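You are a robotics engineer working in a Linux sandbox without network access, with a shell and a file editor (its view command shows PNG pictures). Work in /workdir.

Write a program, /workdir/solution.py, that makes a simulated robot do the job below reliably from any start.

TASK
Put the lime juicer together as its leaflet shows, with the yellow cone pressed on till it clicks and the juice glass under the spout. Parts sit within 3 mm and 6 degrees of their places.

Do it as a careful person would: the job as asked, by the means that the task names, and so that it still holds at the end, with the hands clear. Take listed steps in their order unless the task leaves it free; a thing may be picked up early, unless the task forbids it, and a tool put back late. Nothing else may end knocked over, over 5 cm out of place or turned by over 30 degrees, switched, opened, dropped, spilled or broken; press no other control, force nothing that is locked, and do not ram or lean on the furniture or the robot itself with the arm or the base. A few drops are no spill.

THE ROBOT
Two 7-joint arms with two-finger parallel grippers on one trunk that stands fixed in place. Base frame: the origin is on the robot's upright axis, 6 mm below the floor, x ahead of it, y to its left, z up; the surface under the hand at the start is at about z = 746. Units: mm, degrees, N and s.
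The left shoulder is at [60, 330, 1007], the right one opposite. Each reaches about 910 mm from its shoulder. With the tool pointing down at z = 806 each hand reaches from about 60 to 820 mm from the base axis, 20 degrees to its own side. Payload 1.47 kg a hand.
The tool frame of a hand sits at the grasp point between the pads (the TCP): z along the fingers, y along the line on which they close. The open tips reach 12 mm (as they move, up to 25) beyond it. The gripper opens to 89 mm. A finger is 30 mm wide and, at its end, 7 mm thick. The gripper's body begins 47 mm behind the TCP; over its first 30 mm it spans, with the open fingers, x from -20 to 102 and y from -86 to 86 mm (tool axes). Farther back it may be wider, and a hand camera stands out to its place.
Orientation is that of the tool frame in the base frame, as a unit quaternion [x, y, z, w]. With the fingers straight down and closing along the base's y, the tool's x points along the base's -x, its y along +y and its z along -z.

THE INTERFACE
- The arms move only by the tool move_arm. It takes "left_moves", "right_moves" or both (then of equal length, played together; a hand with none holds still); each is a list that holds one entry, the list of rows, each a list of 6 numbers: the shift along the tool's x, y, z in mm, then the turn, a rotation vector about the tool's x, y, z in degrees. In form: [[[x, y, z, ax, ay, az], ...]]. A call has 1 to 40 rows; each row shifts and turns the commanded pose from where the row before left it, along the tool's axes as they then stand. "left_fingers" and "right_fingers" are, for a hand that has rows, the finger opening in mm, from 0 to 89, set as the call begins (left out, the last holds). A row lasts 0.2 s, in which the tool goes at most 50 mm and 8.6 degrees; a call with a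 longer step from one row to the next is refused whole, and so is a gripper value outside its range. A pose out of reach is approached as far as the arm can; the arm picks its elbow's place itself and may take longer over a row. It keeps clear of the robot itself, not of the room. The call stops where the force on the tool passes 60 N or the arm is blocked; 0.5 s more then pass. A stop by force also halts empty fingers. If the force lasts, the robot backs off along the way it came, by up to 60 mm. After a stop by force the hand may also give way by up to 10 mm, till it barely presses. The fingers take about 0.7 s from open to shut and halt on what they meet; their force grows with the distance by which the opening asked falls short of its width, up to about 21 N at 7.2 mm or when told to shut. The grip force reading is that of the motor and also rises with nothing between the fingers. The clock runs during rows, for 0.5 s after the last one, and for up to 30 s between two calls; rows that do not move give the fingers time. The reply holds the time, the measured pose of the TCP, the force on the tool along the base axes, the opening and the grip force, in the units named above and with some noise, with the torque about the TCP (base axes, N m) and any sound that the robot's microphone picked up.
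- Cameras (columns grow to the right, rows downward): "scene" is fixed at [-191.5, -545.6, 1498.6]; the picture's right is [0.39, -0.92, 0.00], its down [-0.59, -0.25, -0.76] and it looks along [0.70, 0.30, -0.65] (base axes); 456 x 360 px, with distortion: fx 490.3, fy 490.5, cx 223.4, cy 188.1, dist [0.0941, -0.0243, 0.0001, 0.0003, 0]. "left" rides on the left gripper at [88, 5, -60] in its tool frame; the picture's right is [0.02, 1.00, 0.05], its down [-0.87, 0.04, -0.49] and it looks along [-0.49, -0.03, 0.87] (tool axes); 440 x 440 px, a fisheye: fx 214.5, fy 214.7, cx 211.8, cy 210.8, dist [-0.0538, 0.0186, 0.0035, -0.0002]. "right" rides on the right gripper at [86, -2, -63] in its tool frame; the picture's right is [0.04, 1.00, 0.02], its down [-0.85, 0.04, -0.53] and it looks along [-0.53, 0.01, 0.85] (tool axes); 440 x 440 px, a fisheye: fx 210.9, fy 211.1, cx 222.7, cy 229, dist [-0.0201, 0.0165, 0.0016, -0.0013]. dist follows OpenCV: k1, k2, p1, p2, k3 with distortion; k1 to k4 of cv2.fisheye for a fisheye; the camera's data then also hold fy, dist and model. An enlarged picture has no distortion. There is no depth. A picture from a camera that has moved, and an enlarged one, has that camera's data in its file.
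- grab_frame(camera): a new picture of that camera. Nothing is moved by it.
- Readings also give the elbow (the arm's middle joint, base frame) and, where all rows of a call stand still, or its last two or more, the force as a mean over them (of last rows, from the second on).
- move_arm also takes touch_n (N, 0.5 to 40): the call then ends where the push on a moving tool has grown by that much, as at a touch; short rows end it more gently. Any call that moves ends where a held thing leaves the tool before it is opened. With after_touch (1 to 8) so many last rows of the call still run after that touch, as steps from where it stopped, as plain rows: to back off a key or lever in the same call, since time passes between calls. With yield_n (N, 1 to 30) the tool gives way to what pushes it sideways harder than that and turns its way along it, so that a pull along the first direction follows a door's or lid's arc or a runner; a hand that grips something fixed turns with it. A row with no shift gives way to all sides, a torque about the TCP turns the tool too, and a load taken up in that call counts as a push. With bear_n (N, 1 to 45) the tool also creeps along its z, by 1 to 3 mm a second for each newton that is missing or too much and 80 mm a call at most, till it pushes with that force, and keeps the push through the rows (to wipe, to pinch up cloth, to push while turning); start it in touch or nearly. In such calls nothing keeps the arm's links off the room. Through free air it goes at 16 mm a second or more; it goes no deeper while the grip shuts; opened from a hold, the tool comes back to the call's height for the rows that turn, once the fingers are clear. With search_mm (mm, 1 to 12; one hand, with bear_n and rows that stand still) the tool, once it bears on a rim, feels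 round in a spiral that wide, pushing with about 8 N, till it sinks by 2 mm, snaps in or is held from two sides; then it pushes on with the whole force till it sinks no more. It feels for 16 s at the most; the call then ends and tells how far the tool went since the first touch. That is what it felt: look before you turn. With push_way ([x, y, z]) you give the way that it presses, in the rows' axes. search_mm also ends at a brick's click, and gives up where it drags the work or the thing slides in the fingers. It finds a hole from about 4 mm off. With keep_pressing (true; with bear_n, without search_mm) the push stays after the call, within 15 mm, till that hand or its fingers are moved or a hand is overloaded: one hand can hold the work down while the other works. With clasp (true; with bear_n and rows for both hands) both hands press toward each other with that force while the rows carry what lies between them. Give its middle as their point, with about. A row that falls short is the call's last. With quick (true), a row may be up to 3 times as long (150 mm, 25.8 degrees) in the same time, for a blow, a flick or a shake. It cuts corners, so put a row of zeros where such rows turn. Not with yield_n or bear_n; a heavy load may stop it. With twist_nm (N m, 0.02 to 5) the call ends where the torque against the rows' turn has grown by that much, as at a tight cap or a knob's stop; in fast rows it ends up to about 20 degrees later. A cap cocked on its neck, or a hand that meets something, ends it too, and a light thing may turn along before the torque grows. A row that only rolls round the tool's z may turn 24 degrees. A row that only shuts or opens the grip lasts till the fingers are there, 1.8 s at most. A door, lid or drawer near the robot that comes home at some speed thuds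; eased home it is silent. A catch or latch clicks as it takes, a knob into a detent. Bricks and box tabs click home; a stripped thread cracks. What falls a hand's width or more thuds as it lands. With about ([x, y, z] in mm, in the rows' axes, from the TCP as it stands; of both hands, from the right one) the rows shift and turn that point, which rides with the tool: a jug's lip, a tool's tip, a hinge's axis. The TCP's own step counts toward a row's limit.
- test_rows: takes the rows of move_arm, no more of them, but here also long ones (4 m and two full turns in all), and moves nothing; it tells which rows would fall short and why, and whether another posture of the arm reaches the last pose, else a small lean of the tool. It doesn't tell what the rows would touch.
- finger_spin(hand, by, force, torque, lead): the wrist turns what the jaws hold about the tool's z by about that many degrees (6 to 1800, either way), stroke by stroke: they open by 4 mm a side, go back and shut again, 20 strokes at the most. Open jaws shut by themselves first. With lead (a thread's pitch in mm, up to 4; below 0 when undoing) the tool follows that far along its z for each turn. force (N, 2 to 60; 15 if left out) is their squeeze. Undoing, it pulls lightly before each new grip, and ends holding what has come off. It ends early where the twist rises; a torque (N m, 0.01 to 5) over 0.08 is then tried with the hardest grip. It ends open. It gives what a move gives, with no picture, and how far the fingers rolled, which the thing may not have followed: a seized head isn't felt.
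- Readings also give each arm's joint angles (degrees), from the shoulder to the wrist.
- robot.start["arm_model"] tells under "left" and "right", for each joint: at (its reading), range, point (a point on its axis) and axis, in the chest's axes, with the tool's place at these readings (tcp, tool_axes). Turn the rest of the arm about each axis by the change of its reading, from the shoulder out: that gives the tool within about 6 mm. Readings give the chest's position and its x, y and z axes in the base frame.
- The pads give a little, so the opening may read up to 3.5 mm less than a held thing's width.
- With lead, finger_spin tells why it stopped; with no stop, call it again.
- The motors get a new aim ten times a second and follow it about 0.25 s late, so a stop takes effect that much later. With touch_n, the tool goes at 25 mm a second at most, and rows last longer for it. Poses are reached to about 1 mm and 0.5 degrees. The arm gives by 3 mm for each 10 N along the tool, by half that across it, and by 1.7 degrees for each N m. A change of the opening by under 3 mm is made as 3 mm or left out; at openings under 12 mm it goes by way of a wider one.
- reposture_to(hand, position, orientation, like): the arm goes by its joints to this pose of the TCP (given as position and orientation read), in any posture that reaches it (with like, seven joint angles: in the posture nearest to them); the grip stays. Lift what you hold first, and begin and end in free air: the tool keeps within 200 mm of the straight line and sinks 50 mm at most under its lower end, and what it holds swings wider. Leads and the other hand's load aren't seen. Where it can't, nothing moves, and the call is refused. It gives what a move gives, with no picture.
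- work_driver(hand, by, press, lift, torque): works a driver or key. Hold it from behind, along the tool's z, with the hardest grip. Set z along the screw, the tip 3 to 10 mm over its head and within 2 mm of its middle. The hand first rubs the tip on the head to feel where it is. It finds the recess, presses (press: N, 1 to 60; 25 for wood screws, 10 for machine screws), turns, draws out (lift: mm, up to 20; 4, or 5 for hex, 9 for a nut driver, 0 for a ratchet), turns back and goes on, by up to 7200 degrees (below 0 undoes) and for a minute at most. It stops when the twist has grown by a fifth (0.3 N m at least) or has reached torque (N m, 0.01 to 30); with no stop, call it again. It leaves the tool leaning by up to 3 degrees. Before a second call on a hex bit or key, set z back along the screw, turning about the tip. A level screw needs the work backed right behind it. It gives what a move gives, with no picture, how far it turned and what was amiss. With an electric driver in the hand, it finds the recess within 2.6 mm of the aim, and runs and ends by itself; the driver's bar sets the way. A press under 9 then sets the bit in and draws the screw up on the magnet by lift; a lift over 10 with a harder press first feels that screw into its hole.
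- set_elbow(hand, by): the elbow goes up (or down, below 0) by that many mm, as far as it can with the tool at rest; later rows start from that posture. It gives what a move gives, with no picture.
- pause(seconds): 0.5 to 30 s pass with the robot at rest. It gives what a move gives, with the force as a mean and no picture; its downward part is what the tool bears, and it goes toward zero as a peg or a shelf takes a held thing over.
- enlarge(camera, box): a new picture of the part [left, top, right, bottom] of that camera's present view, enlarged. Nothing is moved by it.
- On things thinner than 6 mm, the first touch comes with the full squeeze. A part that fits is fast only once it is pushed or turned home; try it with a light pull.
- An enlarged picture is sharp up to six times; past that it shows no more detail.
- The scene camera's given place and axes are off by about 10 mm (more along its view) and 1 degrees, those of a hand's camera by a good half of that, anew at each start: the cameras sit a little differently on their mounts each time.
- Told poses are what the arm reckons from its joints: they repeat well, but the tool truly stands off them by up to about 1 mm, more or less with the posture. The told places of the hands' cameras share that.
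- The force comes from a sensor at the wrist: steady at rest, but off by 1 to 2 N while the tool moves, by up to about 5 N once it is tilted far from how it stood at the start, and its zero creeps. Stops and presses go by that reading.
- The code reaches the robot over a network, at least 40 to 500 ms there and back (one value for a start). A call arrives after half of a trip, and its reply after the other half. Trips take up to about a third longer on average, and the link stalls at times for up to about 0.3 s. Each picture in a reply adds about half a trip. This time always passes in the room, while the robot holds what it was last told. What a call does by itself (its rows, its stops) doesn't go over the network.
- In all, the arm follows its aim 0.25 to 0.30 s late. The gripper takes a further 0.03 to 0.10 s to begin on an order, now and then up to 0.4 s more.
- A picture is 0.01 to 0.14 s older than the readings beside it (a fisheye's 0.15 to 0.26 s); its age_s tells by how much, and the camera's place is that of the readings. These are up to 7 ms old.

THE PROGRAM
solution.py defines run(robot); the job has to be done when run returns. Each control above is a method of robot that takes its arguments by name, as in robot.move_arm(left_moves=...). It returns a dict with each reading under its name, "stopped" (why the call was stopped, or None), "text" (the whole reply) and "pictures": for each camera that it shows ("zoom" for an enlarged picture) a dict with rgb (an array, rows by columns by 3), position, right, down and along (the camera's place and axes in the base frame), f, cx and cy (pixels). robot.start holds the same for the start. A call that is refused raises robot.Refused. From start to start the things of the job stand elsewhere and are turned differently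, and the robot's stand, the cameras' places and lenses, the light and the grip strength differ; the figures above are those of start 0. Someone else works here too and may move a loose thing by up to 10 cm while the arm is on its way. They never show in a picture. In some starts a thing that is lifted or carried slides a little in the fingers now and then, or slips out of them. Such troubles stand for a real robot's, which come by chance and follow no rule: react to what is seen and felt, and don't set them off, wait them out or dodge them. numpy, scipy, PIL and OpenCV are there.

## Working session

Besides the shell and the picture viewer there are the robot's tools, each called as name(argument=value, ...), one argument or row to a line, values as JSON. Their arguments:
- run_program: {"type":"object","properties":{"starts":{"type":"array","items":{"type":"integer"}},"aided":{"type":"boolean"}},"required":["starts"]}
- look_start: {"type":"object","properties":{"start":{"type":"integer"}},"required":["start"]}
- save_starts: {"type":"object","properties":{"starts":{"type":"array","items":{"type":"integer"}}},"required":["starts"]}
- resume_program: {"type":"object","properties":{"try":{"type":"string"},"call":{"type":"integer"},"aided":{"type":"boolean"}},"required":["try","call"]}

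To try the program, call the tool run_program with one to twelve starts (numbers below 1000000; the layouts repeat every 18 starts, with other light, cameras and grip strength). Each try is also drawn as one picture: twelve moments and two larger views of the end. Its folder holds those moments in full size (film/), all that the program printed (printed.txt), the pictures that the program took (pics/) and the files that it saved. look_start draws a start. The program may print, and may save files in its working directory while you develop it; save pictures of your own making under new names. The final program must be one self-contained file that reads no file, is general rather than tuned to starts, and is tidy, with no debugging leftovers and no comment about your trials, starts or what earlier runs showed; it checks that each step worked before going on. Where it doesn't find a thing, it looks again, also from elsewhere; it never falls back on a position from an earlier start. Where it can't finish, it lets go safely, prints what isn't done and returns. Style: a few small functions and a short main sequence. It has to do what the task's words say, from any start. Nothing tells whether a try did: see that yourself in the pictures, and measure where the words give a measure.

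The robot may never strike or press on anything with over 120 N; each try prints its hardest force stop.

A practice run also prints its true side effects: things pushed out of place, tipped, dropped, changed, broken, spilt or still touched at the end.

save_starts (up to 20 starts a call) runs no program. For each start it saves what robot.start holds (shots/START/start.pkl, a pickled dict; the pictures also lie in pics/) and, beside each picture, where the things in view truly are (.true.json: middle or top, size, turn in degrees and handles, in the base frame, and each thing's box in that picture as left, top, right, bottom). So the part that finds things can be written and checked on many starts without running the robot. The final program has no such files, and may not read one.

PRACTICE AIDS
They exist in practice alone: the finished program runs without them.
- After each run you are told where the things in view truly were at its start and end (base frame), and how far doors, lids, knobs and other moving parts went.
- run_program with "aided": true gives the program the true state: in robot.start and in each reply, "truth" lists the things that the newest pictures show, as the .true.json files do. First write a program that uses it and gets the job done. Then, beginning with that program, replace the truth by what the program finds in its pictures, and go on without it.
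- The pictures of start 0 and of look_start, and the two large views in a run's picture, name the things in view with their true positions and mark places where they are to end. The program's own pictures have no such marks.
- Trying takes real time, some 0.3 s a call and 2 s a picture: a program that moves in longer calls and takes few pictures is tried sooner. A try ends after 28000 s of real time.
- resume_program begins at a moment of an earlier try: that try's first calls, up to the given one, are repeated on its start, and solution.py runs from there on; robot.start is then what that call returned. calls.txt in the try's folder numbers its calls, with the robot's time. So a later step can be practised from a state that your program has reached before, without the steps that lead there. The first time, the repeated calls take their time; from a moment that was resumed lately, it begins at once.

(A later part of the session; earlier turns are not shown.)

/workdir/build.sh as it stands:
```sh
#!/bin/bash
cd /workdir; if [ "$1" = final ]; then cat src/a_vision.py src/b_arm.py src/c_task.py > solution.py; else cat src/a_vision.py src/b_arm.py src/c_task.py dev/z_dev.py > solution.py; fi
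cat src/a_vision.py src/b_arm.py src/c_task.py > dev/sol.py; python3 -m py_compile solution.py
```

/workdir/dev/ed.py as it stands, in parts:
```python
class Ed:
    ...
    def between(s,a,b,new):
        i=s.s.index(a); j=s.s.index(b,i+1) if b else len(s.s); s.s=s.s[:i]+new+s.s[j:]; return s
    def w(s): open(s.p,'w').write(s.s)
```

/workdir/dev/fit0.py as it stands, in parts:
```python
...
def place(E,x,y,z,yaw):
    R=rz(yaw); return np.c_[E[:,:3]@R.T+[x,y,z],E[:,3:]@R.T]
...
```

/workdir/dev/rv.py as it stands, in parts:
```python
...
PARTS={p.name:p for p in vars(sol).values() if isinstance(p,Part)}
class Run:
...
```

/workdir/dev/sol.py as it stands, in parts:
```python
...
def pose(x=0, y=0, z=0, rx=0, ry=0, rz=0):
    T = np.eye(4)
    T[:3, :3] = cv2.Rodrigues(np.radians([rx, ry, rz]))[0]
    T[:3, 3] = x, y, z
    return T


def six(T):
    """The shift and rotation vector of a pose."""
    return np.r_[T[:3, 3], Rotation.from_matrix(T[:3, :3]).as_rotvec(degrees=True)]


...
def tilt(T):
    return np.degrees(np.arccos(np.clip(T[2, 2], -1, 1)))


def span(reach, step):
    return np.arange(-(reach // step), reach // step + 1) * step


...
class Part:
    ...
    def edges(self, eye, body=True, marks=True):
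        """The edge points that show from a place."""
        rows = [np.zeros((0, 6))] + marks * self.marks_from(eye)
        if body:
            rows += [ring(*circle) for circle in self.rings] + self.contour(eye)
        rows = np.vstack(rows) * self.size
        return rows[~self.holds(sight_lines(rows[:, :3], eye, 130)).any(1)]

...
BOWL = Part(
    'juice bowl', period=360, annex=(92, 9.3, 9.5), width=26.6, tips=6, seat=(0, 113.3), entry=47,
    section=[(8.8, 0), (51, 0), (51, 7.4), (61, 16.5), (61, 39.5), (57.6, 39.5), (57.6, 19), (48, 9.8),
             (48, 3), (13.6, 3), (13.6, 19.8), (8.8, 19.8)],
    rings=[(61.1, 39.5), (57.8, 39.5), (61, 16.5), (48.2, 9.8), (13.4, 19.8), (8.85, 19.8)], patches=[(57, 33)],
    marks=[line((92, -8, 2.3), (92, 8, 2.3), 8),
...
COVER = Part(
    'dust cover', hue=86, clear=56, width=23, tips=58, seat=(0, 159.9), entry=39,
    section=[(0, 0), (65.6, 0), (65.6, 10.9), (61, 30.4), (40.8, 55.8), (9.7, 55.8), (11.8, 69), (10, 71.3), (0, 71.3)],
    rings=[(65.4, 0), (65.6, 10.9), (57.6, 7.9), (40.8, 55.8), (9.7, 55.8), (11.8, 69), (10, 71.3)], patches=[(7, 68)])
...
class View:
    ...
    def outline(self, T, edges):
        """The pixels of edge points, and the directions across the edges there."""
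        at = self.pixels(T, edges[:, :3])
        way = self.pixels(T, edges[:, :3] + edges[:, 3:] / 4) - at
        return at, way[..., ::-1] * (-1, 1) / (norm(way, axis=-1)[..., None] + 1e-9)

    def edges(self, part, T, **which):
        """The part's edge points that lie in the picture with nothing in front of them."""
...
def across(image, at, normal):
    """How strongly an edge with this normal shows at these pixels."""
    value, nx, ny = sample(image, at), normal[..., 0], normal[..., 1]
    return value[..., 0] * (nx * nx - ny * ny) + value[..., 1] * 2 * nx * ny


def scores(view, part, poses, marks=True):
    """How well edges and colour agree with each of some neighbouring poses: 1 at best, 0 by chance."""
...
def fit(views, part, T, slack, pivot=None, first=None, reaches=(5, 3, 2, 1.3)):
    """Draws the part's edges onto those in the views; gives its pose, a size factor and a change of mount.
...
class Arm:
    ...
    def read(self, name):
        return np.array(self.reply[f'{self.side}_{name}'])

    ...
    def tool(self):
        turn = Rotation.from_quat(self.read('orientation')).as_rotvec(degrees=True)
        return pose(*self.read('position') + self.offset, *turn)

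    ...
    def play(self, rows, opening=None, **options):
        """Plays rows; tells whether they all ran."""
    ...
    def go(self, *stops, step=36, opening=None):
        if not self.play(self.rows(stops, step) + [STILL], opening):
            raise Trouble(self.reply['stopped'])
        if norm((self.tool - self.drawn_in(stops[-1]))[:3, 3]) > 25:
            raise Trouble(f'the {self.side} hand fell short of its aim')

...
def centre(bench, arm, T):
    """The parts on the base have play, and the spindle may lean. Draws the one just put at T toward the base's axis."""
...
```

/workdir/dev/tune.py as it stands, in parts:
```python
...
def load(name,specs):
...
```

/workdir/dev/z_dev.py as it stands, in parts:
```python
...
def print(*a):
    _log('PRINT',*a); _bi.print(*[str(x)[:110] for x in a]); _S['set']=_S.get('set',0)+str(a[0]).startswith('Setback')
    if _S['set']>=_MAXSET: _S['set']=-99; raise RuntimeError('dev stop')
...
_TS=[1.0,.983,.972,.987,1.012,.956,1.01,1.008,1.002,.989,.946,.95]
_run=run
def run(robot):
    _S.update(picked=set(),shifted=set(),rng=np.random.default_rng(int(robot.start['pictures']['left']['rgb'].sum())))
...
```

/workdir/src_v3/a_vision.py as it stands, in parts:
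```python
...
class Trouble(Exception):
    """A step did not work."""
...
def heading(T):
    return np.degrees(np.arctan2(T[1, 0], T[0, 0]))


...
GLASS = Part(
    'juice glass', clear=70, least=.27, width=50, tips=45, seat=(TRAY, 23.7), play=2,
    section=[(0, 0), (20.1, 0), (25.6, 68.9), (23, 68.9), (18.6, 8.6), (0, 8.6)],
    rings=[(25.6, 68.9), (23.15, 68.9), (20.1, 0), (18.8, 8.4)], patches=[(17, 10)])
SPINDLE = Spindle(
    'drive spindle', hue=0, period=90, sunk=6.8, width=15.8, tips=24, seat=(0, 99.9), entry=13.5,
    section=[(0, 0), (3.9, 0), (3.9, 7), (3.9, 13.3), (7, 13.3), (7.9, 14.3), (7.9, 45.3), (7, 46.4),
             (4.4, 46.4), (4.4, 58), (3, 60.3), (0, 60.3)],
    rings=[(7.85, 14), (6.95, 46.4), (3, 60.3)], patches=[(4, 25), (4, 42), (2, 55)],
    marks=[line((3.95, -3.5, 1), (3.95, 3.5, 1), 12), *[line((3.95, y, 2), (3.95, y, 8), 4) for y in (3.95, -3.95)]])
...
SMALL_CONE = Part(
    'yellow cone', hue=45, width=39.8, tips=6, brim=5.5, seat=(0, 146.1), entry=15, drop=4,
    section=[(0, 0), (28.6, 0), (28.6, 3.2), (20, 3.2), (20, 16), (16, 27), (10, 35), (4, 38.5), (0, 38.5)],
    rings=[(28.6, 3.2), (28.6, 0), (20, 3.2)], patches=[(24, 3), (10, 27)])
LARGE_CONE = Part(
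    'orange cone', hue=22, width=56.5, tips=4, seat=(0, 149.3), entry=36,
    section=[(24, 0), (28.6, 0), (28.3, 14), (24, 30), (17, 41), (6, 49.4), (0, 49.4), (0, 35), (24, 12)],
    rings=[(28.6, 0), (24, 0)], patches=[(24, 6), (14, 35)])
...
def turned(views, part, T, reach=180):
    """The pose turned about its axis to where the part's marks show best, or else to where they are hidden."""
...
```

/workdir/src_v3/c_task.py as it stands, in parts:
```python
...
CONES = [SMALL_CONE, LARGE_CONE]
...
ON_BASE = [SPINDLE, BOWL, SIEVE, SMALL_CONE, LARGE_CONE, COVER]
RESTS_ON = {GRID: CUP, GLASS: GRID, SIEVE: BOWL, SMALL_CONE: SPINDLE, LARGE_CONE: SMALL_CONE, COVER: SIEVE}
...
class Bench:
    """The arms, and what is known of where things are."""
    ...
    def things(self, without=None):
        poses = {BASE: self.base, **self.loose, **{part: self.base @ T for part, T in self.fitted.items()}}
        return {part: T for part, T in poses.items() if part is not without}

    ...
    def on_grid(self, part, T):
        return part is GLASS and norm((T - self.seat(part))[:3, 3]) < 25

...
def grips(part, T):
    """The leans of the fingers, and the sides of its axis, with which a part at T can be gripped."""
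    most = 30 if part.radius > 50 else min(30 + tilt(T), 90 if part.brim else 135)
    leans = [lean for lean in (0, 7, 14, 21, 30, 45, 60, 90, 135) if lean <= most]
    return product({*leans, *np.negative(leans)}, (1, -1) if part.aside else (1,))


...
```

```bash
cd /workdir && cat dev/rv.py dev/t_hand.py; python3 dev/rv.py 033_349:53
```

```text
"""load views of a run; overlay. usage: rv.py RUN v1 v2 ... [-n no overlay] -> /tmp/o.png"""
import sys,glob,pickle,json,os
sys.path.insert(0,'/workdir/dev')
from sol import *
import sol
from PIL import Image
PARTS={p.name:p for p in vars(sol).values() if isinstance(p,Part)}
class Run:
    def __init__(s,name):
        r,_,st=str(name).partition('_'); s.dir=glob.glob(f'/workdir/runs/{int(r):03d}_start{st or "*"}')[0]
        s.V=pickle.load(open(s.dir+'/views.pkl','rb'))
        s.files={}
        for f in glob.glob(s.dir+'/pics/*.json'):
            if 'true' in f: continue
            d=json.load(open(f)); s.files.setdefault(s.key(d),[]).append(f[:-5]+'.png')
    def key(s,d): return (tuple(np.round(d['position'],1)),round(d['f'],1),round(d['cx'],1))
    def view(s,k):
        v=s.V[k]; p=dict(v['picture'])
        if 'png' in v: p['rgb']=cv2.imdecode(v['png'],1)
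        else: p['rgb']=np.array(Image.open(sorted(s.files[s.key(p)])[0]).convert('RGB'))
        Part.size=v['size']
        return View(p,v['mount'],v['white'],v['blur'],[(PARTS[b] if isinstance(b,str) else Gripper(b),T) for b,T in v['blockers']])
def draw(view,uses,sc=1.5,label=''):
    im=view.picture['rgb'].astype(np.float32); im=np.uint8(np.clip(im*min(3,235/np.percentile(im,99)),0,255))
    im=cv2.resize(im,None,fx=sc,fy=sc,interpolation=cv2.INTER_CUBIC)
    for i,(name,T,*score) in enumerate(uses):
        e=view.edges(PARTS[name],T)
        for x,y in (view.pixels(T,e[:,:3])+.5)*sc-.5: cv2.circle(im,(int(round(x)),int(round(y))),1,[(255,0,255),(0,255,255),(255,255,0)][i%3],-1)
    cv2.putText(im,label,(4,14),0,.5,(255,255,0),1)
    return im
def mont(ims,cols=3,out='/tmp/o.png'):
    h=max(i.shape[0] for i in ims); w=max(i.shape[1] for i in ims); cols=min(cols,len(ims))
    M=np.zeros((h*((len(ims)+cols-1)//cols),w*cols,3),np.uint8)
    for k,i in enumerate(ims): M[k//cols*h:k//cols*h+i.shape[0],k%cols*w:k%cols*w+i.shape[1]]=i
    Image.fromarray(M).save(out)
if __name__=='__main__':
    a=sys.argv[1:]; ims=[]; ks=[x for x in a if x[0]!='-']; R=None
    sc=1.25 if len(ks)<=3 else 1
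    for x in ks:
        if ':' in x: r,x=x.split(':'); R=Run(r)
        u=R.V[int(x)]['uses'][-1:] if '-n' not in a else []
        ims.append(draw(R.view(int(x)),u,sc,f"{R.dir[14:]} v{x} "+(f"{u[0][2]:.2f}" if u else '')))
    mont(ims,3 if len(ims)!=4 else 2)
"""re-run in_hand on logged views: t_hand.py FIRSTRUN [names]"""
from rv import *
import re,types,collections
np.set_printoptions(precision=1,suppress=True,linewidth=200)
TN={'yellow cone':'small cone','orange cone':'large cone'}
first=int(sys.argv[1]); only=[a for a in sys.argv[2:] if a[0]!='-']
S=[]; _s=sol.scores
def sc(v,p,P,*a,**k):
    r=_s(v,p,P,*a,**k)
    if len(P)==1: S.append(round(float(r[0]),2))
    return r
sol.scores=sc
for d in sorted(glob.glob('/workdir/runs/*/views.pkl')):
    r,st=map(int,re.findall(r'(\d+)_start(\d+)',d)[0])
    if r<first: continue
    R=Run(f'{r}_{st}')
    for k,v in enumerate(R.V):
        if not v.get('hand') or (R.V[k-1].get('hand') and '-a' not in sys.argv): continue
        name=v['uses'][-1][0]; part=PARTS[name]
        if only and not set(name.split())&set(only): continue
        view=R.view(k); tool,held=v['hand']; S.clear()
        try: h=in_hand(types.SimpleNamespace(look=lambda *a:view),types.SimpleNamespace(tool=tool,grips=lambda:True),part,held)
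        except Trouble as e: print(r,st,k,name,e,S); continue
        t=v['truth'].get(TN.get(name,name)); T=tool@h
        err=''
        if t: err=f"ERR {(T@pose(z=part.height/2))[:3,3]-t['centre']+pose(rz=t['yaw']-90)[:3,0]*part.size*15.5*(part is BOWL)} yaw {wrap(heading(T)-t['yaw']+90,part.period) if part.period else 0:.1f} tt {t['tilt']}"
        print(r,st,k,name,S,six(pose(z=-12)@h@inv(held)@pose(z=12)),err)
```

View /tmp/o.png

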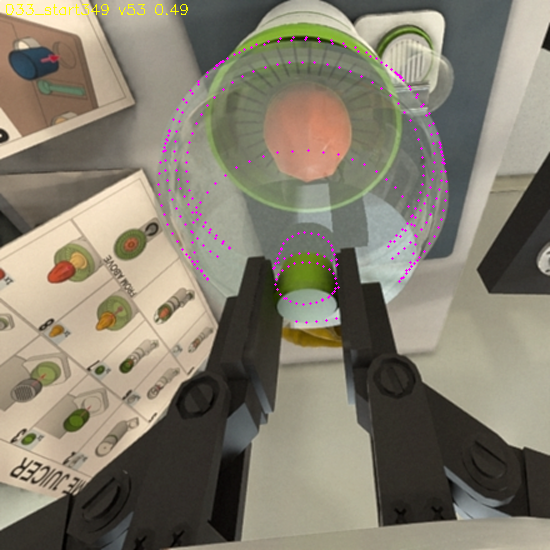

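```bash
cd /workdir && ./build.sh final
cat > dev/t_hand2.py <<'EOF'
"""collect slid / firm candidates on logged in-hand views"""
from rv import *
import re
TN={'yellow cone':'small cone','orange cone':'large cone'}
half=int(sys.argv[1]); out=[]
def edge(view,part,T):
    e=view.edges(part,T)
    return across(view.grain,*view.outline(T[None],e)).mean() if len(e)>=8 else 0
for n,d in enumerate(sorted(glob.glob('/workdir/runs/*/views.pkl'))):
    r,st=map(int,re.findall(r'(\d+)_start(\d+)',d)[0])
    if r<19 or n%2!=half: continue
    R=Run(f'{r}_{st}')
    for k,v in enumerate(R.V):
        if not v.get('hand') or R.V[k-1].get('hand') or not v['uses']: continue
        name=v['uses'][-1][0]; part=PARTS[name]; t=v['truth'].get(TN.get(name,name))
        if not t: continue
        view=R.view(k); tool,held=v['hand']; T,pads=tool@held,tool@pose(z=12)
        err=lambda X:((X@pose(z=part.height/2))[:3,3]-t['centre']+pose(rz=t['yaw']-90)[:3,0]*part.size*15.5*(part is BOWL))
        for var in ([0,1] if part is COVER else [0]):
            if part is COVER: COVER.patches=[[(7,68)],[(7,68),(3,57)]][var]
            slides=np.array(list(product(span(9,1.5),np.arange(-9,27,1.5),span(15,3))))
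            poses=np.array([pads@pose(x,0,z,ry=s)@inv(pads)@T for x,z,s in slides])
            slid=poses[np.argmax(scores(view,part,poses)-norm(slides,axis=1)/200)]
            slid=fit([view],part,slid,(2,.4,2,.7,2,0,.005),pivot=pads)[0]
            firm=fit([view],part,T,(.3,.4,.05,.2,.2,0,.02),pivot=pads)[0]
            out.append(dict(id=(r,st,k),name=name,var=var,move=six(inv(pads)@slid@inv(T)@pads),s=[scores(view,part,X[None])[0] for X in (slid,firm)],e=[edge(view,part,X) for X in (slid,firm)],err=[err(X)@tool[:3,:3] for X in (slid,T)],tilt=[tilt(slid),tilt(T),t['tilt']]))
pickle.dump(out,open(f'/tmp/hand{half}.pkl','wb'))
EOF
cd dev; export OMP_NUM_THREADS=1; (python3 t_hand2.py 0 & python3 t_hand2.py 1; wait); python3 - <<'EOF'
import pickle,numpy as np
from numpy.linalg import norm
np.set_printoptions(precision=1,suppress=True,linewidth=200)
D=sorted(pickle.load(open('/tmp/hand0.pkl','rb'))+pickle.load(open('/tmp/hand1.pkl','rb')),key=lambda d:(d['name'],d['id']))
print(len(D))
for d in D:
    doubt=.04+min(norm(d['move']),12)/120; a=d['s'][0]-d['s'][1]>doubt
    if a or norm(d['err'][1])>2.6:
        print(*d['id'],d['name'].split()[d['name'][-1]!='e' or 'cone' not in d['name']],d['var'] or '','SLID' if a else 'firm',f"gain {d['s'][0]-d['s'][1]:.2f} edge {d['e'][0]-d['e'][1]:.2f} mv",d['move'][[0,2,4]],f"err slid {norm(d['err'][0]):.1f} prior {norm(d['err'][1]):.1f} tt{d['tilt'][2]}")
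EOF
```

```text
310
23 18 24 cup  firm gain 0.03 edge 0.08 mv [-1.5  1.9 -0.2] err slid 2.1 prior 2.6 tt0
29 32 18 cup  SLID gain 0.19 edge 0.33 mv [-0.3  1.9 -0.3] err slid 1.1 prior 1.6 tt0
29 37 18 cup  SLID gain 0.29 edge 0.43 mv [-1.1 -2.2 -1.5] err slid 2.2 prior 4.2 tt2
19 13 30 grid  SLID gain 0.18 edge 0.21 mv [-0.3 -0.7 -0.2] err slid 0.5 prior 1.1 tt0
23 18 29 grid  SLID gain 0.11 edge 0.13 mv [ 0.1  1.5 -0.3] err slid 1.9 prior 1.4 tt0
24 25 38 grid  SLID gain 0.06 edge 0.07 mv [-0.8  1.6 -0.2] err slid 1.7 prior 1.5 tt0
25 29 36 grid  SLID gain 0.08 edge 0.08 mv [-2.2  2.5 -0.9] err slid 2.6 prior 1.1 tt1
26 24 36 grid  SLID gain 0.16 edge 0.11 mv [-1.6  1.5  1.9] err slid 3.1 prior 2.1 tt3
33 349 23 grid  SLID gain 0.06 edge 0.07 mv [-0.8  1.7 -0.5] err slid 1.5 prior 0.6 tt0
23 20 28 spindle  SLID gain 0.05 edge 0.09 mv [ 0.  -0.6  0.3] err slid 1.1 prior 0.9 tt0
25 25 26 spindle  SLID gain 0.10 edge 0.13 mv [-0.1 -0.2  0.6] err slid 0.5 prior 0.8 tt0
25 27 52 spindle  SLID gain 0.11 edge 0.14 mv [-0.7 -0.3  0.8] err slid 1.3 prior 1.5 tt0
29 32 27 spindle  SLID gain 0.08 edge 0.12 mv [-0.9  1.5  0.9] err slid 1.0 prior 2.0 tt0
30 8 28 spindle  SLID gain 0.07 edge 0.13 mv [-1.1  2.2  0.5] err slid 1.8 prior 1.2 tt1
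33 254 27 spindle  SLID gain 0.07 edge 0.11 mv [-0.2  1.   0.3] err slid 1.6 prior 0.8 tt0
23 23 69 cover  firm gain 0.01 edge -0.02 mv [-0.8  9.5 -3. ] err slid 11.1 prior 3.0 tt4
23 23 69 cover 1 firm gain -0.03 edge -0.00 mv [-2.4  0.6 -1.7] err slid 4.4 prior 3.0 tt4
30 13 67 cover  firm gain 0.02 edge 0.01 mv [-0.8 -0.5 -1.5] err slid 3.2 prior 3.5 tt4
30 13 67 cover 1 firm gain 0.00 edge 0.01 mv [-0.8 -0.5 -1.5] err slid 3.2 prior 3.5 tt4
33 349 53 cover  SLID gain 0.18 edge -0.12 mv [ 7.3  4.4 -5.6] err slid 5.3 prior 1.7 tt0
23 18 41 bowl  SLID gain 0.06 edge 0.08 mv [-1.1  1.8  0.4] err slid 2.2 prior 1.6 tt0
30 3 33 bowl  SLID gain 0.14 edge 0.12 mv [ 1.3  3.  -2.1] err slid 0.5 prior 3.2 tt2
19 8 90 glass  firm gain 0.05 edge 0.04 mv [ 0.   0.8 -3.4] err slid 3.0 prior 4.5 tt0
25 28 43 glass  SLID gain 0.06 edge 0.07 mv [ 0.3  0.6 -0.3] err slid 0.9 prior 1.1 tt0
25 29 61 glass  SLID gain 0.39 edge 0.46 mv [ 4.5 11.6 -0.4] err slid 2.4 prior 13.6 tt2
25 30 73 glass  firm gain 0.03 edge 0.04 mv [-2.1  2.9  2.9] err slid 30.0 prior 27.6 tt38
29 37 31 glass  SLID gain 0.31 edge 0.33 mv [-0.5 11.5 -0.2] err slid 1.8 prior 9.7 tt0
30 2 56 glass  SLID gain 0.10 edge 0.11 mv [-0.   2.4 -0.2] err slid 1.3 prior 2.5 tt3
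26 31 127 orange  firm gain -0.01 edge -0.06 mv [ 5.1 -5.8  3.5] err slid 12.0 prior 10.6 tt124
26 31 148 orange  firm gain 0.05 edge 0.11 mv [  4.9   0.4 -14.4] err slid 14.2 prior 15.4 tt124
30 3 46 orange  SLID gain 0.10 edge 0.17 mv [-1.8  2.   1.3] err slid 2.3 prior 0.9 tt0
26 24 54 sieve  SLID gain 0.28 edge 0.38 mv [ 1.4  4.1 -1.2] err slid 0.2 prior 5.2 tt2
30 2 64 sieve  firm gain 0.05 edge 0.16 mv [-0.   3.8  2.3] err slid 0.6 prior 4.8 tt2
30 16 38 sieve  SLID gain 0.31 edge 0.43 mv [-0.   4.8  1.7] err slid 1.9 prior 5.0 tt3
33 254 39 sieve  firm gain -0.01 edge -0.00 mv [-0.6 -1.3 -0.1] err slid 1.8 prior 2.6 tt0
33 349 40 sieve  SLID gain 0.08 edge 0.15 mv [-1.6  0.4  0.3] err slid 1.6 prior 0.9 tt0
23 18 49 yellow  SLID gain 0.08 edge 0.12 mv [-1.1  3.1 -0. ] err slid 2.8 prior 1.1 tt0
25 30 132 yellow  SLID gain 0.08 edge 0.14 mv [-1.4  2.5  0.9] err slid 3.6 prior 1.1 tt0
30 16 42 yellow  firm gain 0.02 edge 0.02 mv [-0.2  0.6 -0. ] err slid 3.1 prior 2.9 tt0
33 349 44 yellow  SLID gain 0.07 edge 0.12 mv [-0.4  1.9 -0.3] err slid 2.2 prior 1.1 tt0
```

```bash
cd /workdir/dev && export OMP_NUM_THREADS=1 && sed -i 's/for var in (\[0,1\] if part is COVER else \[0\])/for var in ([1] if part is COVER else [0])/; s/firm=fit(\[view\],part,T,(.3,.4,.05,.2,.2,0,.02),pivot=pads)\[0\]/firm,sz,_=fit([view],part,T,(.3,.4,.05,.2,.2,0,.02),pivot=pads); firm=max((firm,firm@np.diag([sz]*3+[1])),key=lambda X:scores(view,part,X[None])[0]) if 0 else firm@np.diag([sz]*3+[1])/' t_hand2.py && (python3 t_hand2.py 0 & python3 t_hand2.py 1; wait); cat > /tmp/show.py <<'EOF'
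import pickle,numpy as np
from numpy.linalg import norm
np.set_printoptions(precision=1,suppress=True,linewidth=200)
D=sorted(pickle.load(open('/tmp/hand0.pkl','rb'))+pickle.load(open('/tmp/hand1.pkl','rb')),key=lambda d:(d['name'],d['id']))
for d in D:
    doubt=.04+min(norm(d['move']),12)/120; a=d['s'][0]-d['s'][1]>doubt
    if (a or norm(d['err'][1])>3.1 or d['s'][0]-d['s'][1]>doubt-.025) and d['tilt'][2]<30:
        print(*d['id'],d['name'].split()['cone' not in d['name']],'SLID' if a else 'firm',f"gain {d['s'][0]-d['s'][1]:.2f} edge {d['e'][0]-d['e'][1]:.2f} mv",d['move'][[0,2,4]],f"err slid {norm(d['err'][0]):.1f} prior {norm(d['err'][1]):.1f} tt{d['tilt'][2]}")
for n in sorted({d['name'] for d in D}): print(n,np.sort([max(d['s']) for d in D if d['name']==n and d['tilt'][2]<30])[:3]*100)
EOF
python3 /tmp/show.py
```

```text
29 32 18 cup SLID gain 0.09 edge 0.14 mv [-0.3  1.9 -0.3] err slid 1.1 prior 1.6 tt0
29 37 18 cup SLID gain 0.28 edge 0.42 mv [-1.1 -2.2 -1.5] err slid 2.2 prior 4.2 tt2
23 18 29 grid SLID gain 0.09 edge 0.11 mv [ 0.1  1.5 -0.3] err slid 1.9 prior 1.4 tt0
30 13 67 cover firm gain 0.00 edge 0.01 mv [-0.8 -0.5 -1.5] err slid 3.2 prior 3.5 tt4
30 3 33 bowl SLID gain 0.16 edge 0.17 mv [ 1.3  3.  -2.1] err slid 0.5 prior 3.2 tt2
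19 8 90 glass firm gain 0.05 edge 0.04 mv [ 0.   0.8 -3.4] err slid 3.0 prior 4.5 tt0
24 25 46 glass SLID gain 0.06 edge 0.07 mv [-0.2  1.8 -0.1] err slid 2.1 prior 0.7 tt0
25 28 43 glass SLID gain 0.05 edge 0.06 mv [ 0.3  0.6 -0.3] err slid 0.9 prior 1.1 tt0
25 29 61 glass SLID gain 0.39 edge 0.45 mv [ 4.5 11.6 -0.4] err slid 2.4 prior 13.6 tt2
29 32 34 glass SLID gain 0.07 edge 0.08 mv [ 0.5  1.1 -0.4] err slid 1.3 prior 2.0 tt0
29 37 31 glass SLID gain 0.31 edge 0.34 mv [-0.5 11.5 -0.2] err slid 1.8 prior 9.7 tt0
30 2 56 glass SLID gain 0.09 edge 0.10 mv [-0.   2.4 -0.2] err slid 1.3 prior 2.5 tt3
26 24 54 sieve SLID gain 0.27 edge 0.34 mv [ 1.4  4.1 -1.2] err slid 0.2 prior 5.2 tt2
30 2 64 sieve firm gain 0.03 edge 0.14 mv [-0.   3.8  2.3] err slid 0.6 prior 4.8 tt2
30 16 38 sieve SLID gain 0.28 edge 0.42 mv [-0.   4.8  1.7] err slid 1.9 prior 5.0 tt3
23 18 49 yellow SLID gain 0.08 edge 0.12 mv [-1.1  3.1 -0. ] err slid 2.8 prior 1.1 tt0
25 30 132 yellow SLID gain 0.09 edge 0.16 mv [-1.4  2.5  0.9] err slid 3.6 prior 1.1 tt0
33 349 44 yellow SLID gain 0.08 edge 0.14 mv [-0.4  1.9 -0.3] err slid 2.2 prior 1.1 tt0
drip cup [ 0.  64.8 68. ]
drip grid [ 0.  69.2 73.3]
drive spindle [47.7 48.4 55.5]
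dust cover [48.5 50.4 54.4]
juice bowl [46.7 47.2 48. ]
juice glass [28.1 32.4 34.3]
orange cone [64.2 65.4 65.6]
pulp sieve [68.  69.7 70.4]
yellow cone [55.2 63.7 64. ]
```

```bash
cd /workdir && cat > /tmp/e3.py <<'EOF'
import sys; sys.path[:0]=['/workdir','/workdir/dev']
from ed import Ed
e=Ed('src/a_vision.py')
e.r('''    rings=[(65.4, 0), (65.6, 10.9), (57.6, 7.9), (40.8, 55.8), (9.7, 55.8), (11.8, 69), (10, 71.3)], patches=[(7, 68)])
''','''    rings=[(65.4, 0), (65.6, 10.9), (57.6, 7.9), (40.8, 55.8), (9.7, 55.8), (11.8, 69), (10, 71.3)],
    patches=[(7, 68), (3, 57)])
''')
e.r('''def wrap(angle''','''def resized(T, size):
    return T @ np.diag([size, size, size, 1])


def wrap(angle''')
e.r("@ at @ np.diag([size] * 3 + [1]) for view in views]","@ resized(at, size) for view in views]")
e.r("entry[0][None] @ np.diag([entry[1]] * 3 + [1]))[0])","resized(*entry)[None])[0])")
e.r("    play: float = 5           # how far off it may show in its seat; less where no rim guides it",
    "    play: float = 2.3         # how far off its place it may show when it is let go")
e.r("seat=(0, 99.9), entry=13.5,","seat=(0, 99.9), entry=13.5, play=5,")
e.r("seat=(0, 146.1), entry=15, drop=4,","seat=(0, 146.1), entry=15, drop=4, play=5,")
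e.w()

e=Ed('src/c_task.py')
e.between("    def seat(self, part):","    def on_grid(",'''    def place(self, part):
        """Where a part belongs."""
        return self.base @ pose(part.seat[0] * part.size, 0, part.seat[1] * part.size)

    def seat(self, part):
        """Where a part goes in; this follows the part below where that sits a little off its place."""
        below = RESTS_ON.get(part)
        off = (self.things()[below] - self.place(below))[:2, 3] if below in self.fitted else np.zeros(2)
        return pose(*off * (.4 if part is GLASS else .8)) @ self.place(part)

    def seated(self, part, T, within=0):
        off = inv(self.place(part)) @ T
        aside = max(norm(off[:2, 3]), norm((T - self.seat(part))[:2, 3]))
        turn = wrap(heading(off), part.period) if part.period > 90 else 0
        return (aside < max(part.play, within) and -6 < off[2, 3] < 3.5
                and tilt(off) < 2 + 60 / part.radius and abs(turn) < 5)

''')
e.r("bench.seated(part, T, leeway=2)","bench.seated(part, T, within=7)")
e.r("for leeway in (0, 0, .5, 1):","for within in (0, 0, 2.6, 3):")
e.r("bench.seated(part, T, leeway) or","bench.seated(part, T, within) or")
e.between("    firm = fit([view], part, T,","        raise Trouble(f'the {part.name} no longer sits",'''    seen = resized(*fit([view], part, T, (.3, .4, .05, .2, .2, 0, .02), pivot=pads)[:2])
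    doubt = .04 + min(norm(six(inv(pads) @ slid @ inv(T) @ pads)), 12) / 120
    if scores(view, part, slid[None]) > scores(view, part, seen[None]) + doubt:
        T = seen = slid
    if part.period:
        marked = fit([view], part, turned([view], part, seen, 180 if part is SPINDLE else 20), (.5, .5, .5, 0, 0, 6))[0]
        T, seen = (at @ pose(rz=heading(inv(at) @ marked)) for at in (T, seen))
    if scores(view, part, seen[None]) < .6 * part.least or not arm.grips():
''')
e.r("            return centre(bench, arm, seat @ pose(rz=turn)) if part in ON_BASE else seat @ pose(rz=turn)\n",
    "            return centre(bench, arm, part, seat @ pose(rz=turn))\n")
e.between("def centre(","    arm.go(pose(*back, 1)",'''def centre(bench, arm, part, T):
    """Draws the part just put at T toward its place, and with it the parts below, which have play."""
    back = .8 * (bench.place(part) - T)[:2, 3]
    if norm(back) < .6 or part is GLASS:
        return T
''')
e.r("CONES = [SMALL_CONE, LARGE_CONE]\n","")
e.r("(SPINDLE, *CONES)","(SPINDLE, SMALL_CONE, LARGE_CONE)")
e.w()
EOF
python3 /tmp/e3.py && python3 - <<'EOF'
s=open('/workdir/dev/z_dev.py').read()
s=s.replace("_run=run\n","""_RESEAT=1
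if _RESEAT:
    _s2=Bench.seated; _CNT=Counter()
    def _s3(bench,part,T,*a,**k):
        r=_s2(bench,part,T,*a,**k)
        if r and not k and part.play==2.3 and _CNT[part]<2: _CNT[part]+=1; return False
        return r
    Bench.seated=_s3
_run=run
""")
open('/workdir/dev/z_dev.py','w').write(s)
EOF
./build.sh; awk 'length>120{print FILENAME":"FNR": "$0}' src/*.py
```

```text
(no output)
```

run_program(
  starts=[349,102,273],
  aided=true,
)

```text
start 349: the program ran to its end; ended at 666 s after 373 calls; force stops 0; side effects: none; picture: runs/034_start349/film.png
truly, at the start (base frame, mm): juicer base middle [517.0, 57.0, 807.0], turned -79.0 degrees; drip cup middle [409.0, -51.0, 755.0], turned 164.0 degrees; drip grid middle [647.0, -165.0, 754.0], turned -158.0 degrees; juice glass middle [551.0, -188.0, 782.0], turned -178.0 degrees; drive spindle middle [395.0, 167.0, 770.0], turned 102.0 degrees; juice bowl middle [536.0, 251.0, 767.0], turned 66.0 degrees; pulp sieve middle [600.0, -62.0, 762.0], turned -147.0 degrees; large cone middle [412.0, -148.0, 772.0], turned 149.0 degrees; dust cover middle [374.0, 271.0, 783.0], turned 159.0 degrees; small cone middle [559.0, 379.0, 766.0], turned 47.0 degrees; draining board middle [505.0, 78.0, 742.0], turned -78.0 degrees; napkin middle [474.0, 549.0, 756.0], its own corners [[467.0, 618.0, 737.0], [389.0, 509.0, 740.0], [481.0, 422.0, 737.0], [547.0, 642.0, 739.0]], 29% lying open; pudding sample middle [441.0, -382.0, 756.0], turned -33.0 degrees
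truly, at the end (base frame, mm): juicer base middle [517.0, 57.0, 807.0], turned -80.0 degrees; drip cup middle [458.0, 48.0, 760.0], turned 168.0 degrees; drip grid middle [458.0, 49.0, 763.0], turned -82.0 degrees; juice glass middle [460.0, 47.0, 805.0], turned -139.0 degrees; juice bowl middle [540.0, 62.0, 881.0], turned -79.0 degrees; pulp sieve middle [556.0, 64.0, 901.0], turned -138.0 degrees; large cone middle [555.0, 64.0, 922.0], turned 158.0 degrees; dust cover middle [555.0, 64.0, 944.0], turned 136.0 degrees; small cone middle [556.0, 64.0, 914.0], turned 13.0 degrees; pudding sample middle [441.0, -382.0, 756.0], turned -33.0 degrees; napkin middle [474.0, 549.0, 756.0], its own corners [[467.0, 618.0, 737.0], [389.0, 509.0, 740.0], [481.0, 422.0, 737.0], [547.0, 642.0, 739.0]], 29% lying open; water beaker middle [528.0, -352.0, 766.0], turned -83.0 degrees; lid middle [-23.0, -556.0, 1006.0], turned -61.0 degrees; sugar jar middle [-23.0, -556.0, 953.0], turned -61.0 degrees
Setback: the fingers missed the drip grid.
Setback: stopped in row 14 (left hand): the held thing left the tool; the commanded pose is now the measured o
The juicer is together.

start 102: the program ran to its end; ended at 595 s after 318 calls; force stops 0; side effects: none; picture: runs/034_start102/film.png
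truly, at the start (base frame, mm): juicer base middle [456.0, -148.0, 799.0], turned -112.0 degrees; drip cup middle [343.0, -213.0, 748.0], turned 108.0 degrees; drip grid middle [536.0, -419.0, 748.0], turned 146.0 degrees; juice glass middle [425.0, -357.0, 774.0], turned -108.0 degrees; drive spindle middle [394.0, -18.0, 763.0], turned 0.0 degrees; juice bowl middle [534.0, 14.0, 760.0], turned 142.0 degrees; pulp sieve middle [548.0, -274.0, 755.0], turned 129.0 degrees; large cone middle [351.0, -325.0, 765.0], turned 99.0 degrees; dust cover middle [399.0, 113.0, 775.0], turned -120.0 degrees; small cone middle [591.0, 127.0, 759.0], turned -90.0 degrees; draining board middle [468.0, -130.0, 736.0], turned -96.0 degrees; pudding sample middle [309.0, -482.0, 751.0], turned -101.0 degrees; cream pot middle [476.0, -479.0, 749.0], turned -106.0 degrees; water beaker middle [424.0, -564.0, 761.0], turned -151.0 degrees; napkin middle [591.0, 335.0, 751.0], its own corners [[604.0, 403.0, 732.0], [498.0, 322.0, 735.0], [560.0, 212.0, 732.0], [688.0, 403.0, 734.0]], 29% lying open; juicer leaflet middle [838.0, 185.0, 867.0], turned -96.0 degrees
truly, at the end (base frame, mm): juicer base middle [457.0, -147.0, 799.0], turned -112.0 degrees; drip cup middle [408.0, -126.0, 754.0], turned 82.0 degrees; drip grid middle [408.0, -125.0, 757.0], turned -117.0 degrees; juice glass middle [409.0, -126.0, 796.0], turned -75.0 degrees; juice bowl middle [479.0, -156.0, 868.0], turned -112.0 degrees; pulp sieve middle [493.0, -162.0, 887.0], turned 143.0 degrees; large cone middle [493.0, -162.0, 907.0], turned 122.0 degrees; dust cover middle [492.0, -162.0, 928.0], turned -157.0 degrees; small cone middle [492.0, -161.0, 899.0], turned -117.0 degrees; water beaker middle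 [424.0, -564.0, 761.0], turned -151.0 degrees; pudding sample middle [309.0, -482.0, 751.0], turned -101.0 degrees; cream pot middle [476.0, -479.0, 749.0], turned -106.0 degrees; tasting spoon middle [553.0, -584.0, 737.0], turned -117.0 degrees; napkin middle [591.0, 335.0, 751.0], its own corners [[604.0, 403.0, 732.0], [498.0, 322.0, 735.0], [560.0, 212.0, 732.0], [688.0, 403.0, 734.0]], 29% lying open
Setback: the fingers missed the drip grid.
The juicer is together.

start 273: the program ran to its end; ended at 682 s after 217 calls; force stops 1, the hardest at 60 N; side effects: the hand isn't clear of jc base; picture: runs/034_start273/film.png
truly, at the start (base frame, mm): juicer base middle [548.0, -352.0, 811.0], turned -138.0 degrees; drip cup middle [388.0, -354.0, 759.0], turned 24.0 degrees; drip grid middle [435.0, -611.0, 758.0], turned 37.0 degrees; juice glass middle [380.0, -519.0, 785.0], turned -123.0 degrees; drive spindle middle [550.0, -221.0, 774.0], turned -128.0 degrees; juice bowl middle [702.0, -313.0, 771.0], turned -82.0 degrees; pulp sieve middle [522.0, -504.0, 766.0], turned -81.0 degrees; large cone middle [339.0, -444.0, 776.0], turned -39.0 degrees; dust cover middle [627.0, -121.0, 786.0], turned -97.0 degrees; small cone middle [801.0, -209.0, 770.0], turned -164.0 degrees; draining board middle [545.0, -359.0, 747.0], turned -131.0 degrees; pudding sample middle [235.0, -573.0, 761.0], turned -119.0 degrees; cream pot middle [385.0, -692.0, 759.0], turned -77.0 degrees; water beaker middle [248.0, -666.0, 771.0], turned -150.0 degrees; tasting tray leaflet middle [717.0, -668.0, 867.0], turned -122.0 degrees; tasting spoon middle [451.0, -758.0, 747.0], turned -109.0 degrees
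truly, at the end (base frame, mm): juicer base middle [555.0, -365.0, 811.0], turned -135.0 degrees; drip cup middle [515.0, -326.0, 765.0], turned 74.0 degrees; drip grid middle [515.0, -327.0, 768.0], turned 43.0 degrees; juice glass middle [380.0, -519.0, 785.0], turned -123.0 degrees; drive spindle middle [550.0, -221.0, 774.0], turned -128.0 degrees; juice bowl middle [702.0, -313.0, 771.0], turned -82.0 degrees; pulp sieve middle [522.0, -504.0, 766.0], turned -81.0 degrees; large cone middle [339.0, -444.0, 776.0], turned -39.0 degrees; dust cover middle [627.0, -121.0, 786.0], turned -97.0 degrees; small cone middle [801.0, -209.0, 770.0], turned -164.0 degrees; draining board middle [545.0, -359.0, 747.0], turned -131.0 degrees; pudding sample middle [235.0, -573.0, 761.0], turned -119.0 degrees; tasting tray leaflet middle [717.0, -668.0, 867.0], turned -122.0 degrees; cream pot middle [385.0, -692.0, 759.0], turned -77.0 degrees
Setback: the fingers missed the drip grid.
Setback: the fingers missed the drip grid.
Setback: the fingers missed the drip grid.
Setback: the fingers missed the drip grid.
Setback: the fingers missed the drip grid.
CRASH
```

```bash
cd /workdir; n=$(grep -n "lowered drip grid" runs/034_start102/log.txt | head -1 | cut -d: -f1); tail -n +$((n-2)) runs/034_start102/log.txt | grep -v -E " rep |search" | head -42 | sed 's/ j \[.*//' | cut -c1-170; echo; grep -E "PLAN|EVENT|MOVED|PRINT| mv . 3 .* o [0-6]" runs/034_start273/log.txt | awk -F'[][ ]' '$2>=75' | sed 's/ j \[.*//' | cut -c1-170 | head -40
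```

```text
[95 209s]    mv r 10 [405.3, -124.5, 786.1] F [0.3, 0.0, 0.8] o 47.5
[96 210s]    mv r 3 [404.1, -124.4, 787.0] F [0.6, -0.1, -0.5] o 47.5
[96 210s]  lowered drip grid tries 1 [-0.3  0.5  5.4]
[97 211s]    mv r 3 [404.2, -124.4, 788.0] F [0.7, -0.3, -0.3] o 63.5
[98 213s]    mv r 4 [404.7, -125.4, 822.7] F [0.6, -0.4, -0.4] o 63.5
[99 213s]  spot drip grid v29 score 0.84 [ 406.8 -126.9  749.9] h156.5 t0.4 ERR [ 0.8 -0.9 -0.5] yaw -0.5 truetilt 0
[99 213s]  seated drip grid [ 0.1 -0.   0. ] t0.4
[99 213s] PLAN drip grid right cost 1.0 | psi 116 lean 7 str 312 | psi 118 lean 7 str 312 crowd [0.5 0. ]
[100 215s]    mv r 3 [404.5, -126.5, 824.3] F [0.6, -0.2, -0.3] o 66.9
[101 215s]  spot drip grid v30 score 0.84 [ 406.6 -126.9  749.9] h156.5 t0.4 ERR [ 0.6 -0.8 -0.5] yaw -0.5 truetilt 0
[101 215s]  seated drip grid [ 0.3 -0.   0. ] t0.4
[102 216s]    mv r 2 [404.1, -125.7, 798.5] F [0.5, -0.4, -0.2] o 66.5
[103 218s]    mv r 7 [404.3, -126.2, 782.5] F [0.6, -0.4, -0.1] o 66.5
[104 220s]    mv r 3 [405.0, -125.4, 788.0] F [-5.3, -4.9, 16.7] o 39.9
[105 222s]    mv r 3 [404.6, -126.1, 783.7] F [0.3, -0.3, -0.2] o 62.7
[106 223s]    mv r 4 [404.8, -126.8, 818.9] F [0.4, -0.3, -0.3] o 62.7
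[106 223s] PRINT Setback: the fingers missed the drip grid.
[107 225s]    mv r 6 [404.6, -127.9, 940.9] F [0.5, -0.3, -0.2] o 62.7
[109 228s]    mv r 3 [463.8, -149.0, 1000.1] F [0.5, -0.2, -0.2] o 88.9
[116 237s] INSPECT drip grid v31 0.84 [ 408.4 -126.4  749.9] h156.2 t0.0 ERR [ 0.4 -1.4 -0.5] yaw 3.2 truetilt 0
[116 237s]  seated drip grid [ 0.9 -1.7 -0.7] t0.5
[116 237s] PLAN drive spindle left cost 0.0 | psi 41 lean 0 str 409 | psi 26 lean 0 str 593 crowd [0. 0.]
[119 252s]    mv l 5 [393.6, -19.5, 853.4] F [-0.2, -0.1, 0.4] o 31.9
[120 252s]  spot drive spindle v35 score 0.79 [394.3 -20.  733.6] h-5.8 t0.0 ERR [ 0.3 -2.  -0.5] yaw -5.8 truetilt 0
[121 253s]    mv l 2 [394.2, -19.3, 828.6] F [-0.3, -0.2, 0.3] o 31.9
[122 258s]    mv l 19 [394.4, -18.9, 782.4] F [0.0, -0.2, 0.1] o 31.9
[123 259s]    mv l 3 [394.6, -19.0, 783.5] F [0.1, -0.6, 1.8] o 14.8
[124 264s]    mv l 18 [475.7, -154.4, 969.9] F [-0.1, -0.2, 0.1] o 14.8
[125 264s]  spot juicer base v36 score 0.95 [ 492.2 -162.6  740.4] h157.8 t0.0 ERR [ 0.6 -1.7 -1. ] yaw -0.2 truetilt 0
[126 266s]    mv l 5 [492.7, -161.1, 922.5] F [0.1, -0.4, 0.0] o 14.8
[127 266s]  in_hand drive spindle v37 slid/firm/used [0.73, 0.74, 0.75] change [-0.  -0.  -0.  -0.   0.  -2.7] [ 492.6 -162.3  872.6] h-19.4 t0.3 ERR [ 0.5 -1.2 -0.5] yaw
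[128 267s]    mv l 4 [491.7, -162.0, 903.8] F [0.0, -0.2, 0.2] o 14.8
[129 270s]    mv l 11 [492.5, -161.4, 885.6] F [0.0, -0.1, 0.5] o 14.8
[129 270s]  lowered drive spindle tries 1 [-0.1  0.2 -0.5]
[130 272s]    mv l 3 [492.3, -161.3, 887.1] F [-0.2, -0.3, 0.3] o 28.9
[131 274s]    mv l 7 [491.6, -161.4, 950.5] F [-0.2, -0.2, 0.0] o 28.9
[132 274s]  spot drive spindle v38 score 0.85 [ 492.7 -162.9  836.1] h-22.3 t0.0 ERR [ 0.7 -1.9  0.1] yaw -3.3 truetilt 0
[132 274s]  seated drive spindle [-0.6  0.   0. ] t0.0
[132 274s] PLAN juice glass right cost 0.1 | psi 109 lean 0 str 294 | psi 107 lean 0 str 333 crowd [0. 0.]
[133 275s]    mv l 2 [490.9, -161.1, 979.8] F [-0.1, -0.2, 0.4] o 28.9
[136 282s]    mv r 6 [424.9, -359.8, 864.7] F [0.6, -0.3, -0.1] o 66.1
[137 282s]  spot juice glass v39 score 0.65 [ 425.3 -356.3  740.4] h-5.8 t0.0 ERR [ 0.3  0.7 -0.6] yaw 0.0 truetilt 0

[77 177s] TRUTH MOVED juicer base [548.0, -352.0, 811.0] [555.0, -350.0, 811.0] yaw -138.0 -142.0 tilt 0
[77 177s] TRUTH MOVED drip cup [510.0, -309.0, 765.0] [522.0, -306.0, 766.0] yaw 78.0 77.0 tilt 2
[77 177s]    mv r 3 [508.7, -305.8, 802.8] F [-7.4, -0.4, 7.1] o 19.3
[77 177s] EVENT ['stopped in row 1 (right hand): the force on the tool passed its limit at 60 N (the readings are from after the stop); the commanded pose is now the meas
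[78 178s] TRUTH MOVED drip cup [522.0, -306.0, 766.0] [526.0, -304.0, 765.0] yaw 77.0 79.0 tilt 0
[78 178s]    mv r 3 [508.8, -304.9, 801.0] F [-1.3, -0.1, -0.2] o 63.3
[79 180s] PRINT Setback: the fingers missed the drip grid.
[105 266s] PLAN RELAY drip grid right cost 15.6 | psi 134 lean 14 str 334 | psi 114 lean 20 str 447 crowd [0. 0.]
[110 306s]    mv r 3 [511.0, -283.9, 799.5] F [-0.7, 0.3, 1.1] o 0.0
[111 307s]    mv r 3 [510.7, -284.1, 800.3] F [-1.1, -0.1, -0.1] o 62.7
[112 309s] PRINT Setback: the fingers missed the drip grid.
[138 389s] PLAN drip grid right cost 9.1 | psi 109 lean 24 str 416 | psi 93 lean 14 str 392 crowd [4.5 0.5]
[142 422s]    mv r 3 [528.1, -293.7, 819.3] F [-1.3, 0.0, -0.5] o 66.1
[144 427s] TRUTH MOVED juicer base [558.0, -350.0, 811.0] [553.0, -352.0, 811.0] yaw -144.0 -139.0 tilt 0
[144 427s] TRUTH MOVED drip cup [524.0, -305.0, 765.0] [515.0, -310.0, 765.0] yaw 76.0 80.0 tilt 0
[144 427s]    mv r 3 [526.1, -293.4, 802.1] F [-1.6, 1.2, 4.4] o 0.0
[145 428s]    mv r 3 [526.1, -294.8, 800.3] F [-1.7, -0.1, -0.7] o 63.3
[146 430s] PRINT Setback: the fingers missed the drip grid.
[172 513s] PLAN drip grid right cost 10.1 | psi -46 lean 28 str 282 | psi 128 lean 30 str 316 crowd [0. 0.]
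[178 557s] TRUTH MOVED juicer base [553.0, -352.0, 811.0] [557.0, -351.0, 811.0] yaw -139.0 -142.0 tilt 0
[178 557s] TRUTH MOVED drip cup [515.0, -310.0, 765.0] [523.0, -305.0, 765.0] yaw 79.0 73.0 tilt 0
[178 557s]    mv r 3 [503.1, -303.5, 804.2] F [-1.3, -0.7, -0.5] o 0.0
[179 558s] TRUTH MOVED drip cup [523.0, -305.0, 765.0] [520.0, -308.0, 765.0] yaw 73.0 76.0 tilt 0
[179 558s]    mv r 3 [502.5, -303.5, 805.4] F [-1.3, -0.9, -0.3] o 62.7
[180 560s] PRINT Setback: the fingers missed the drip grid.
[206 638s] PLAN drip grid right cost 12.7 | psi -11 lean 21 str 330 | psi -25 lean 21 str 307 crowd [4.5 0.5]
[212 678s] TRUTH MOVED juicer base [557.0, -351.0, 811.0] [555.0, -365.0, 811.0] yaw -142.0 -135.0 tilt 0
[212 678s] TRUTH MOVED drip cup [520.0, -308.0, 765.0] [515.0, -326.0, 765.0] yaw 76.0 74.0 tilt 0
[212 678s]    mv r 3 [519.4, -301.0, 802.2] F [-2.6, 0.5, 6.5] o 0.0
[213 679s]    mv r 3 [518.3, -302.5, 800.7] F [-1.2, -0.4, -0.5] o 63.6
[214 681s] PRINT Setback: the fingers missed the drip grid.
[214 681s] PRINT CRASH
```

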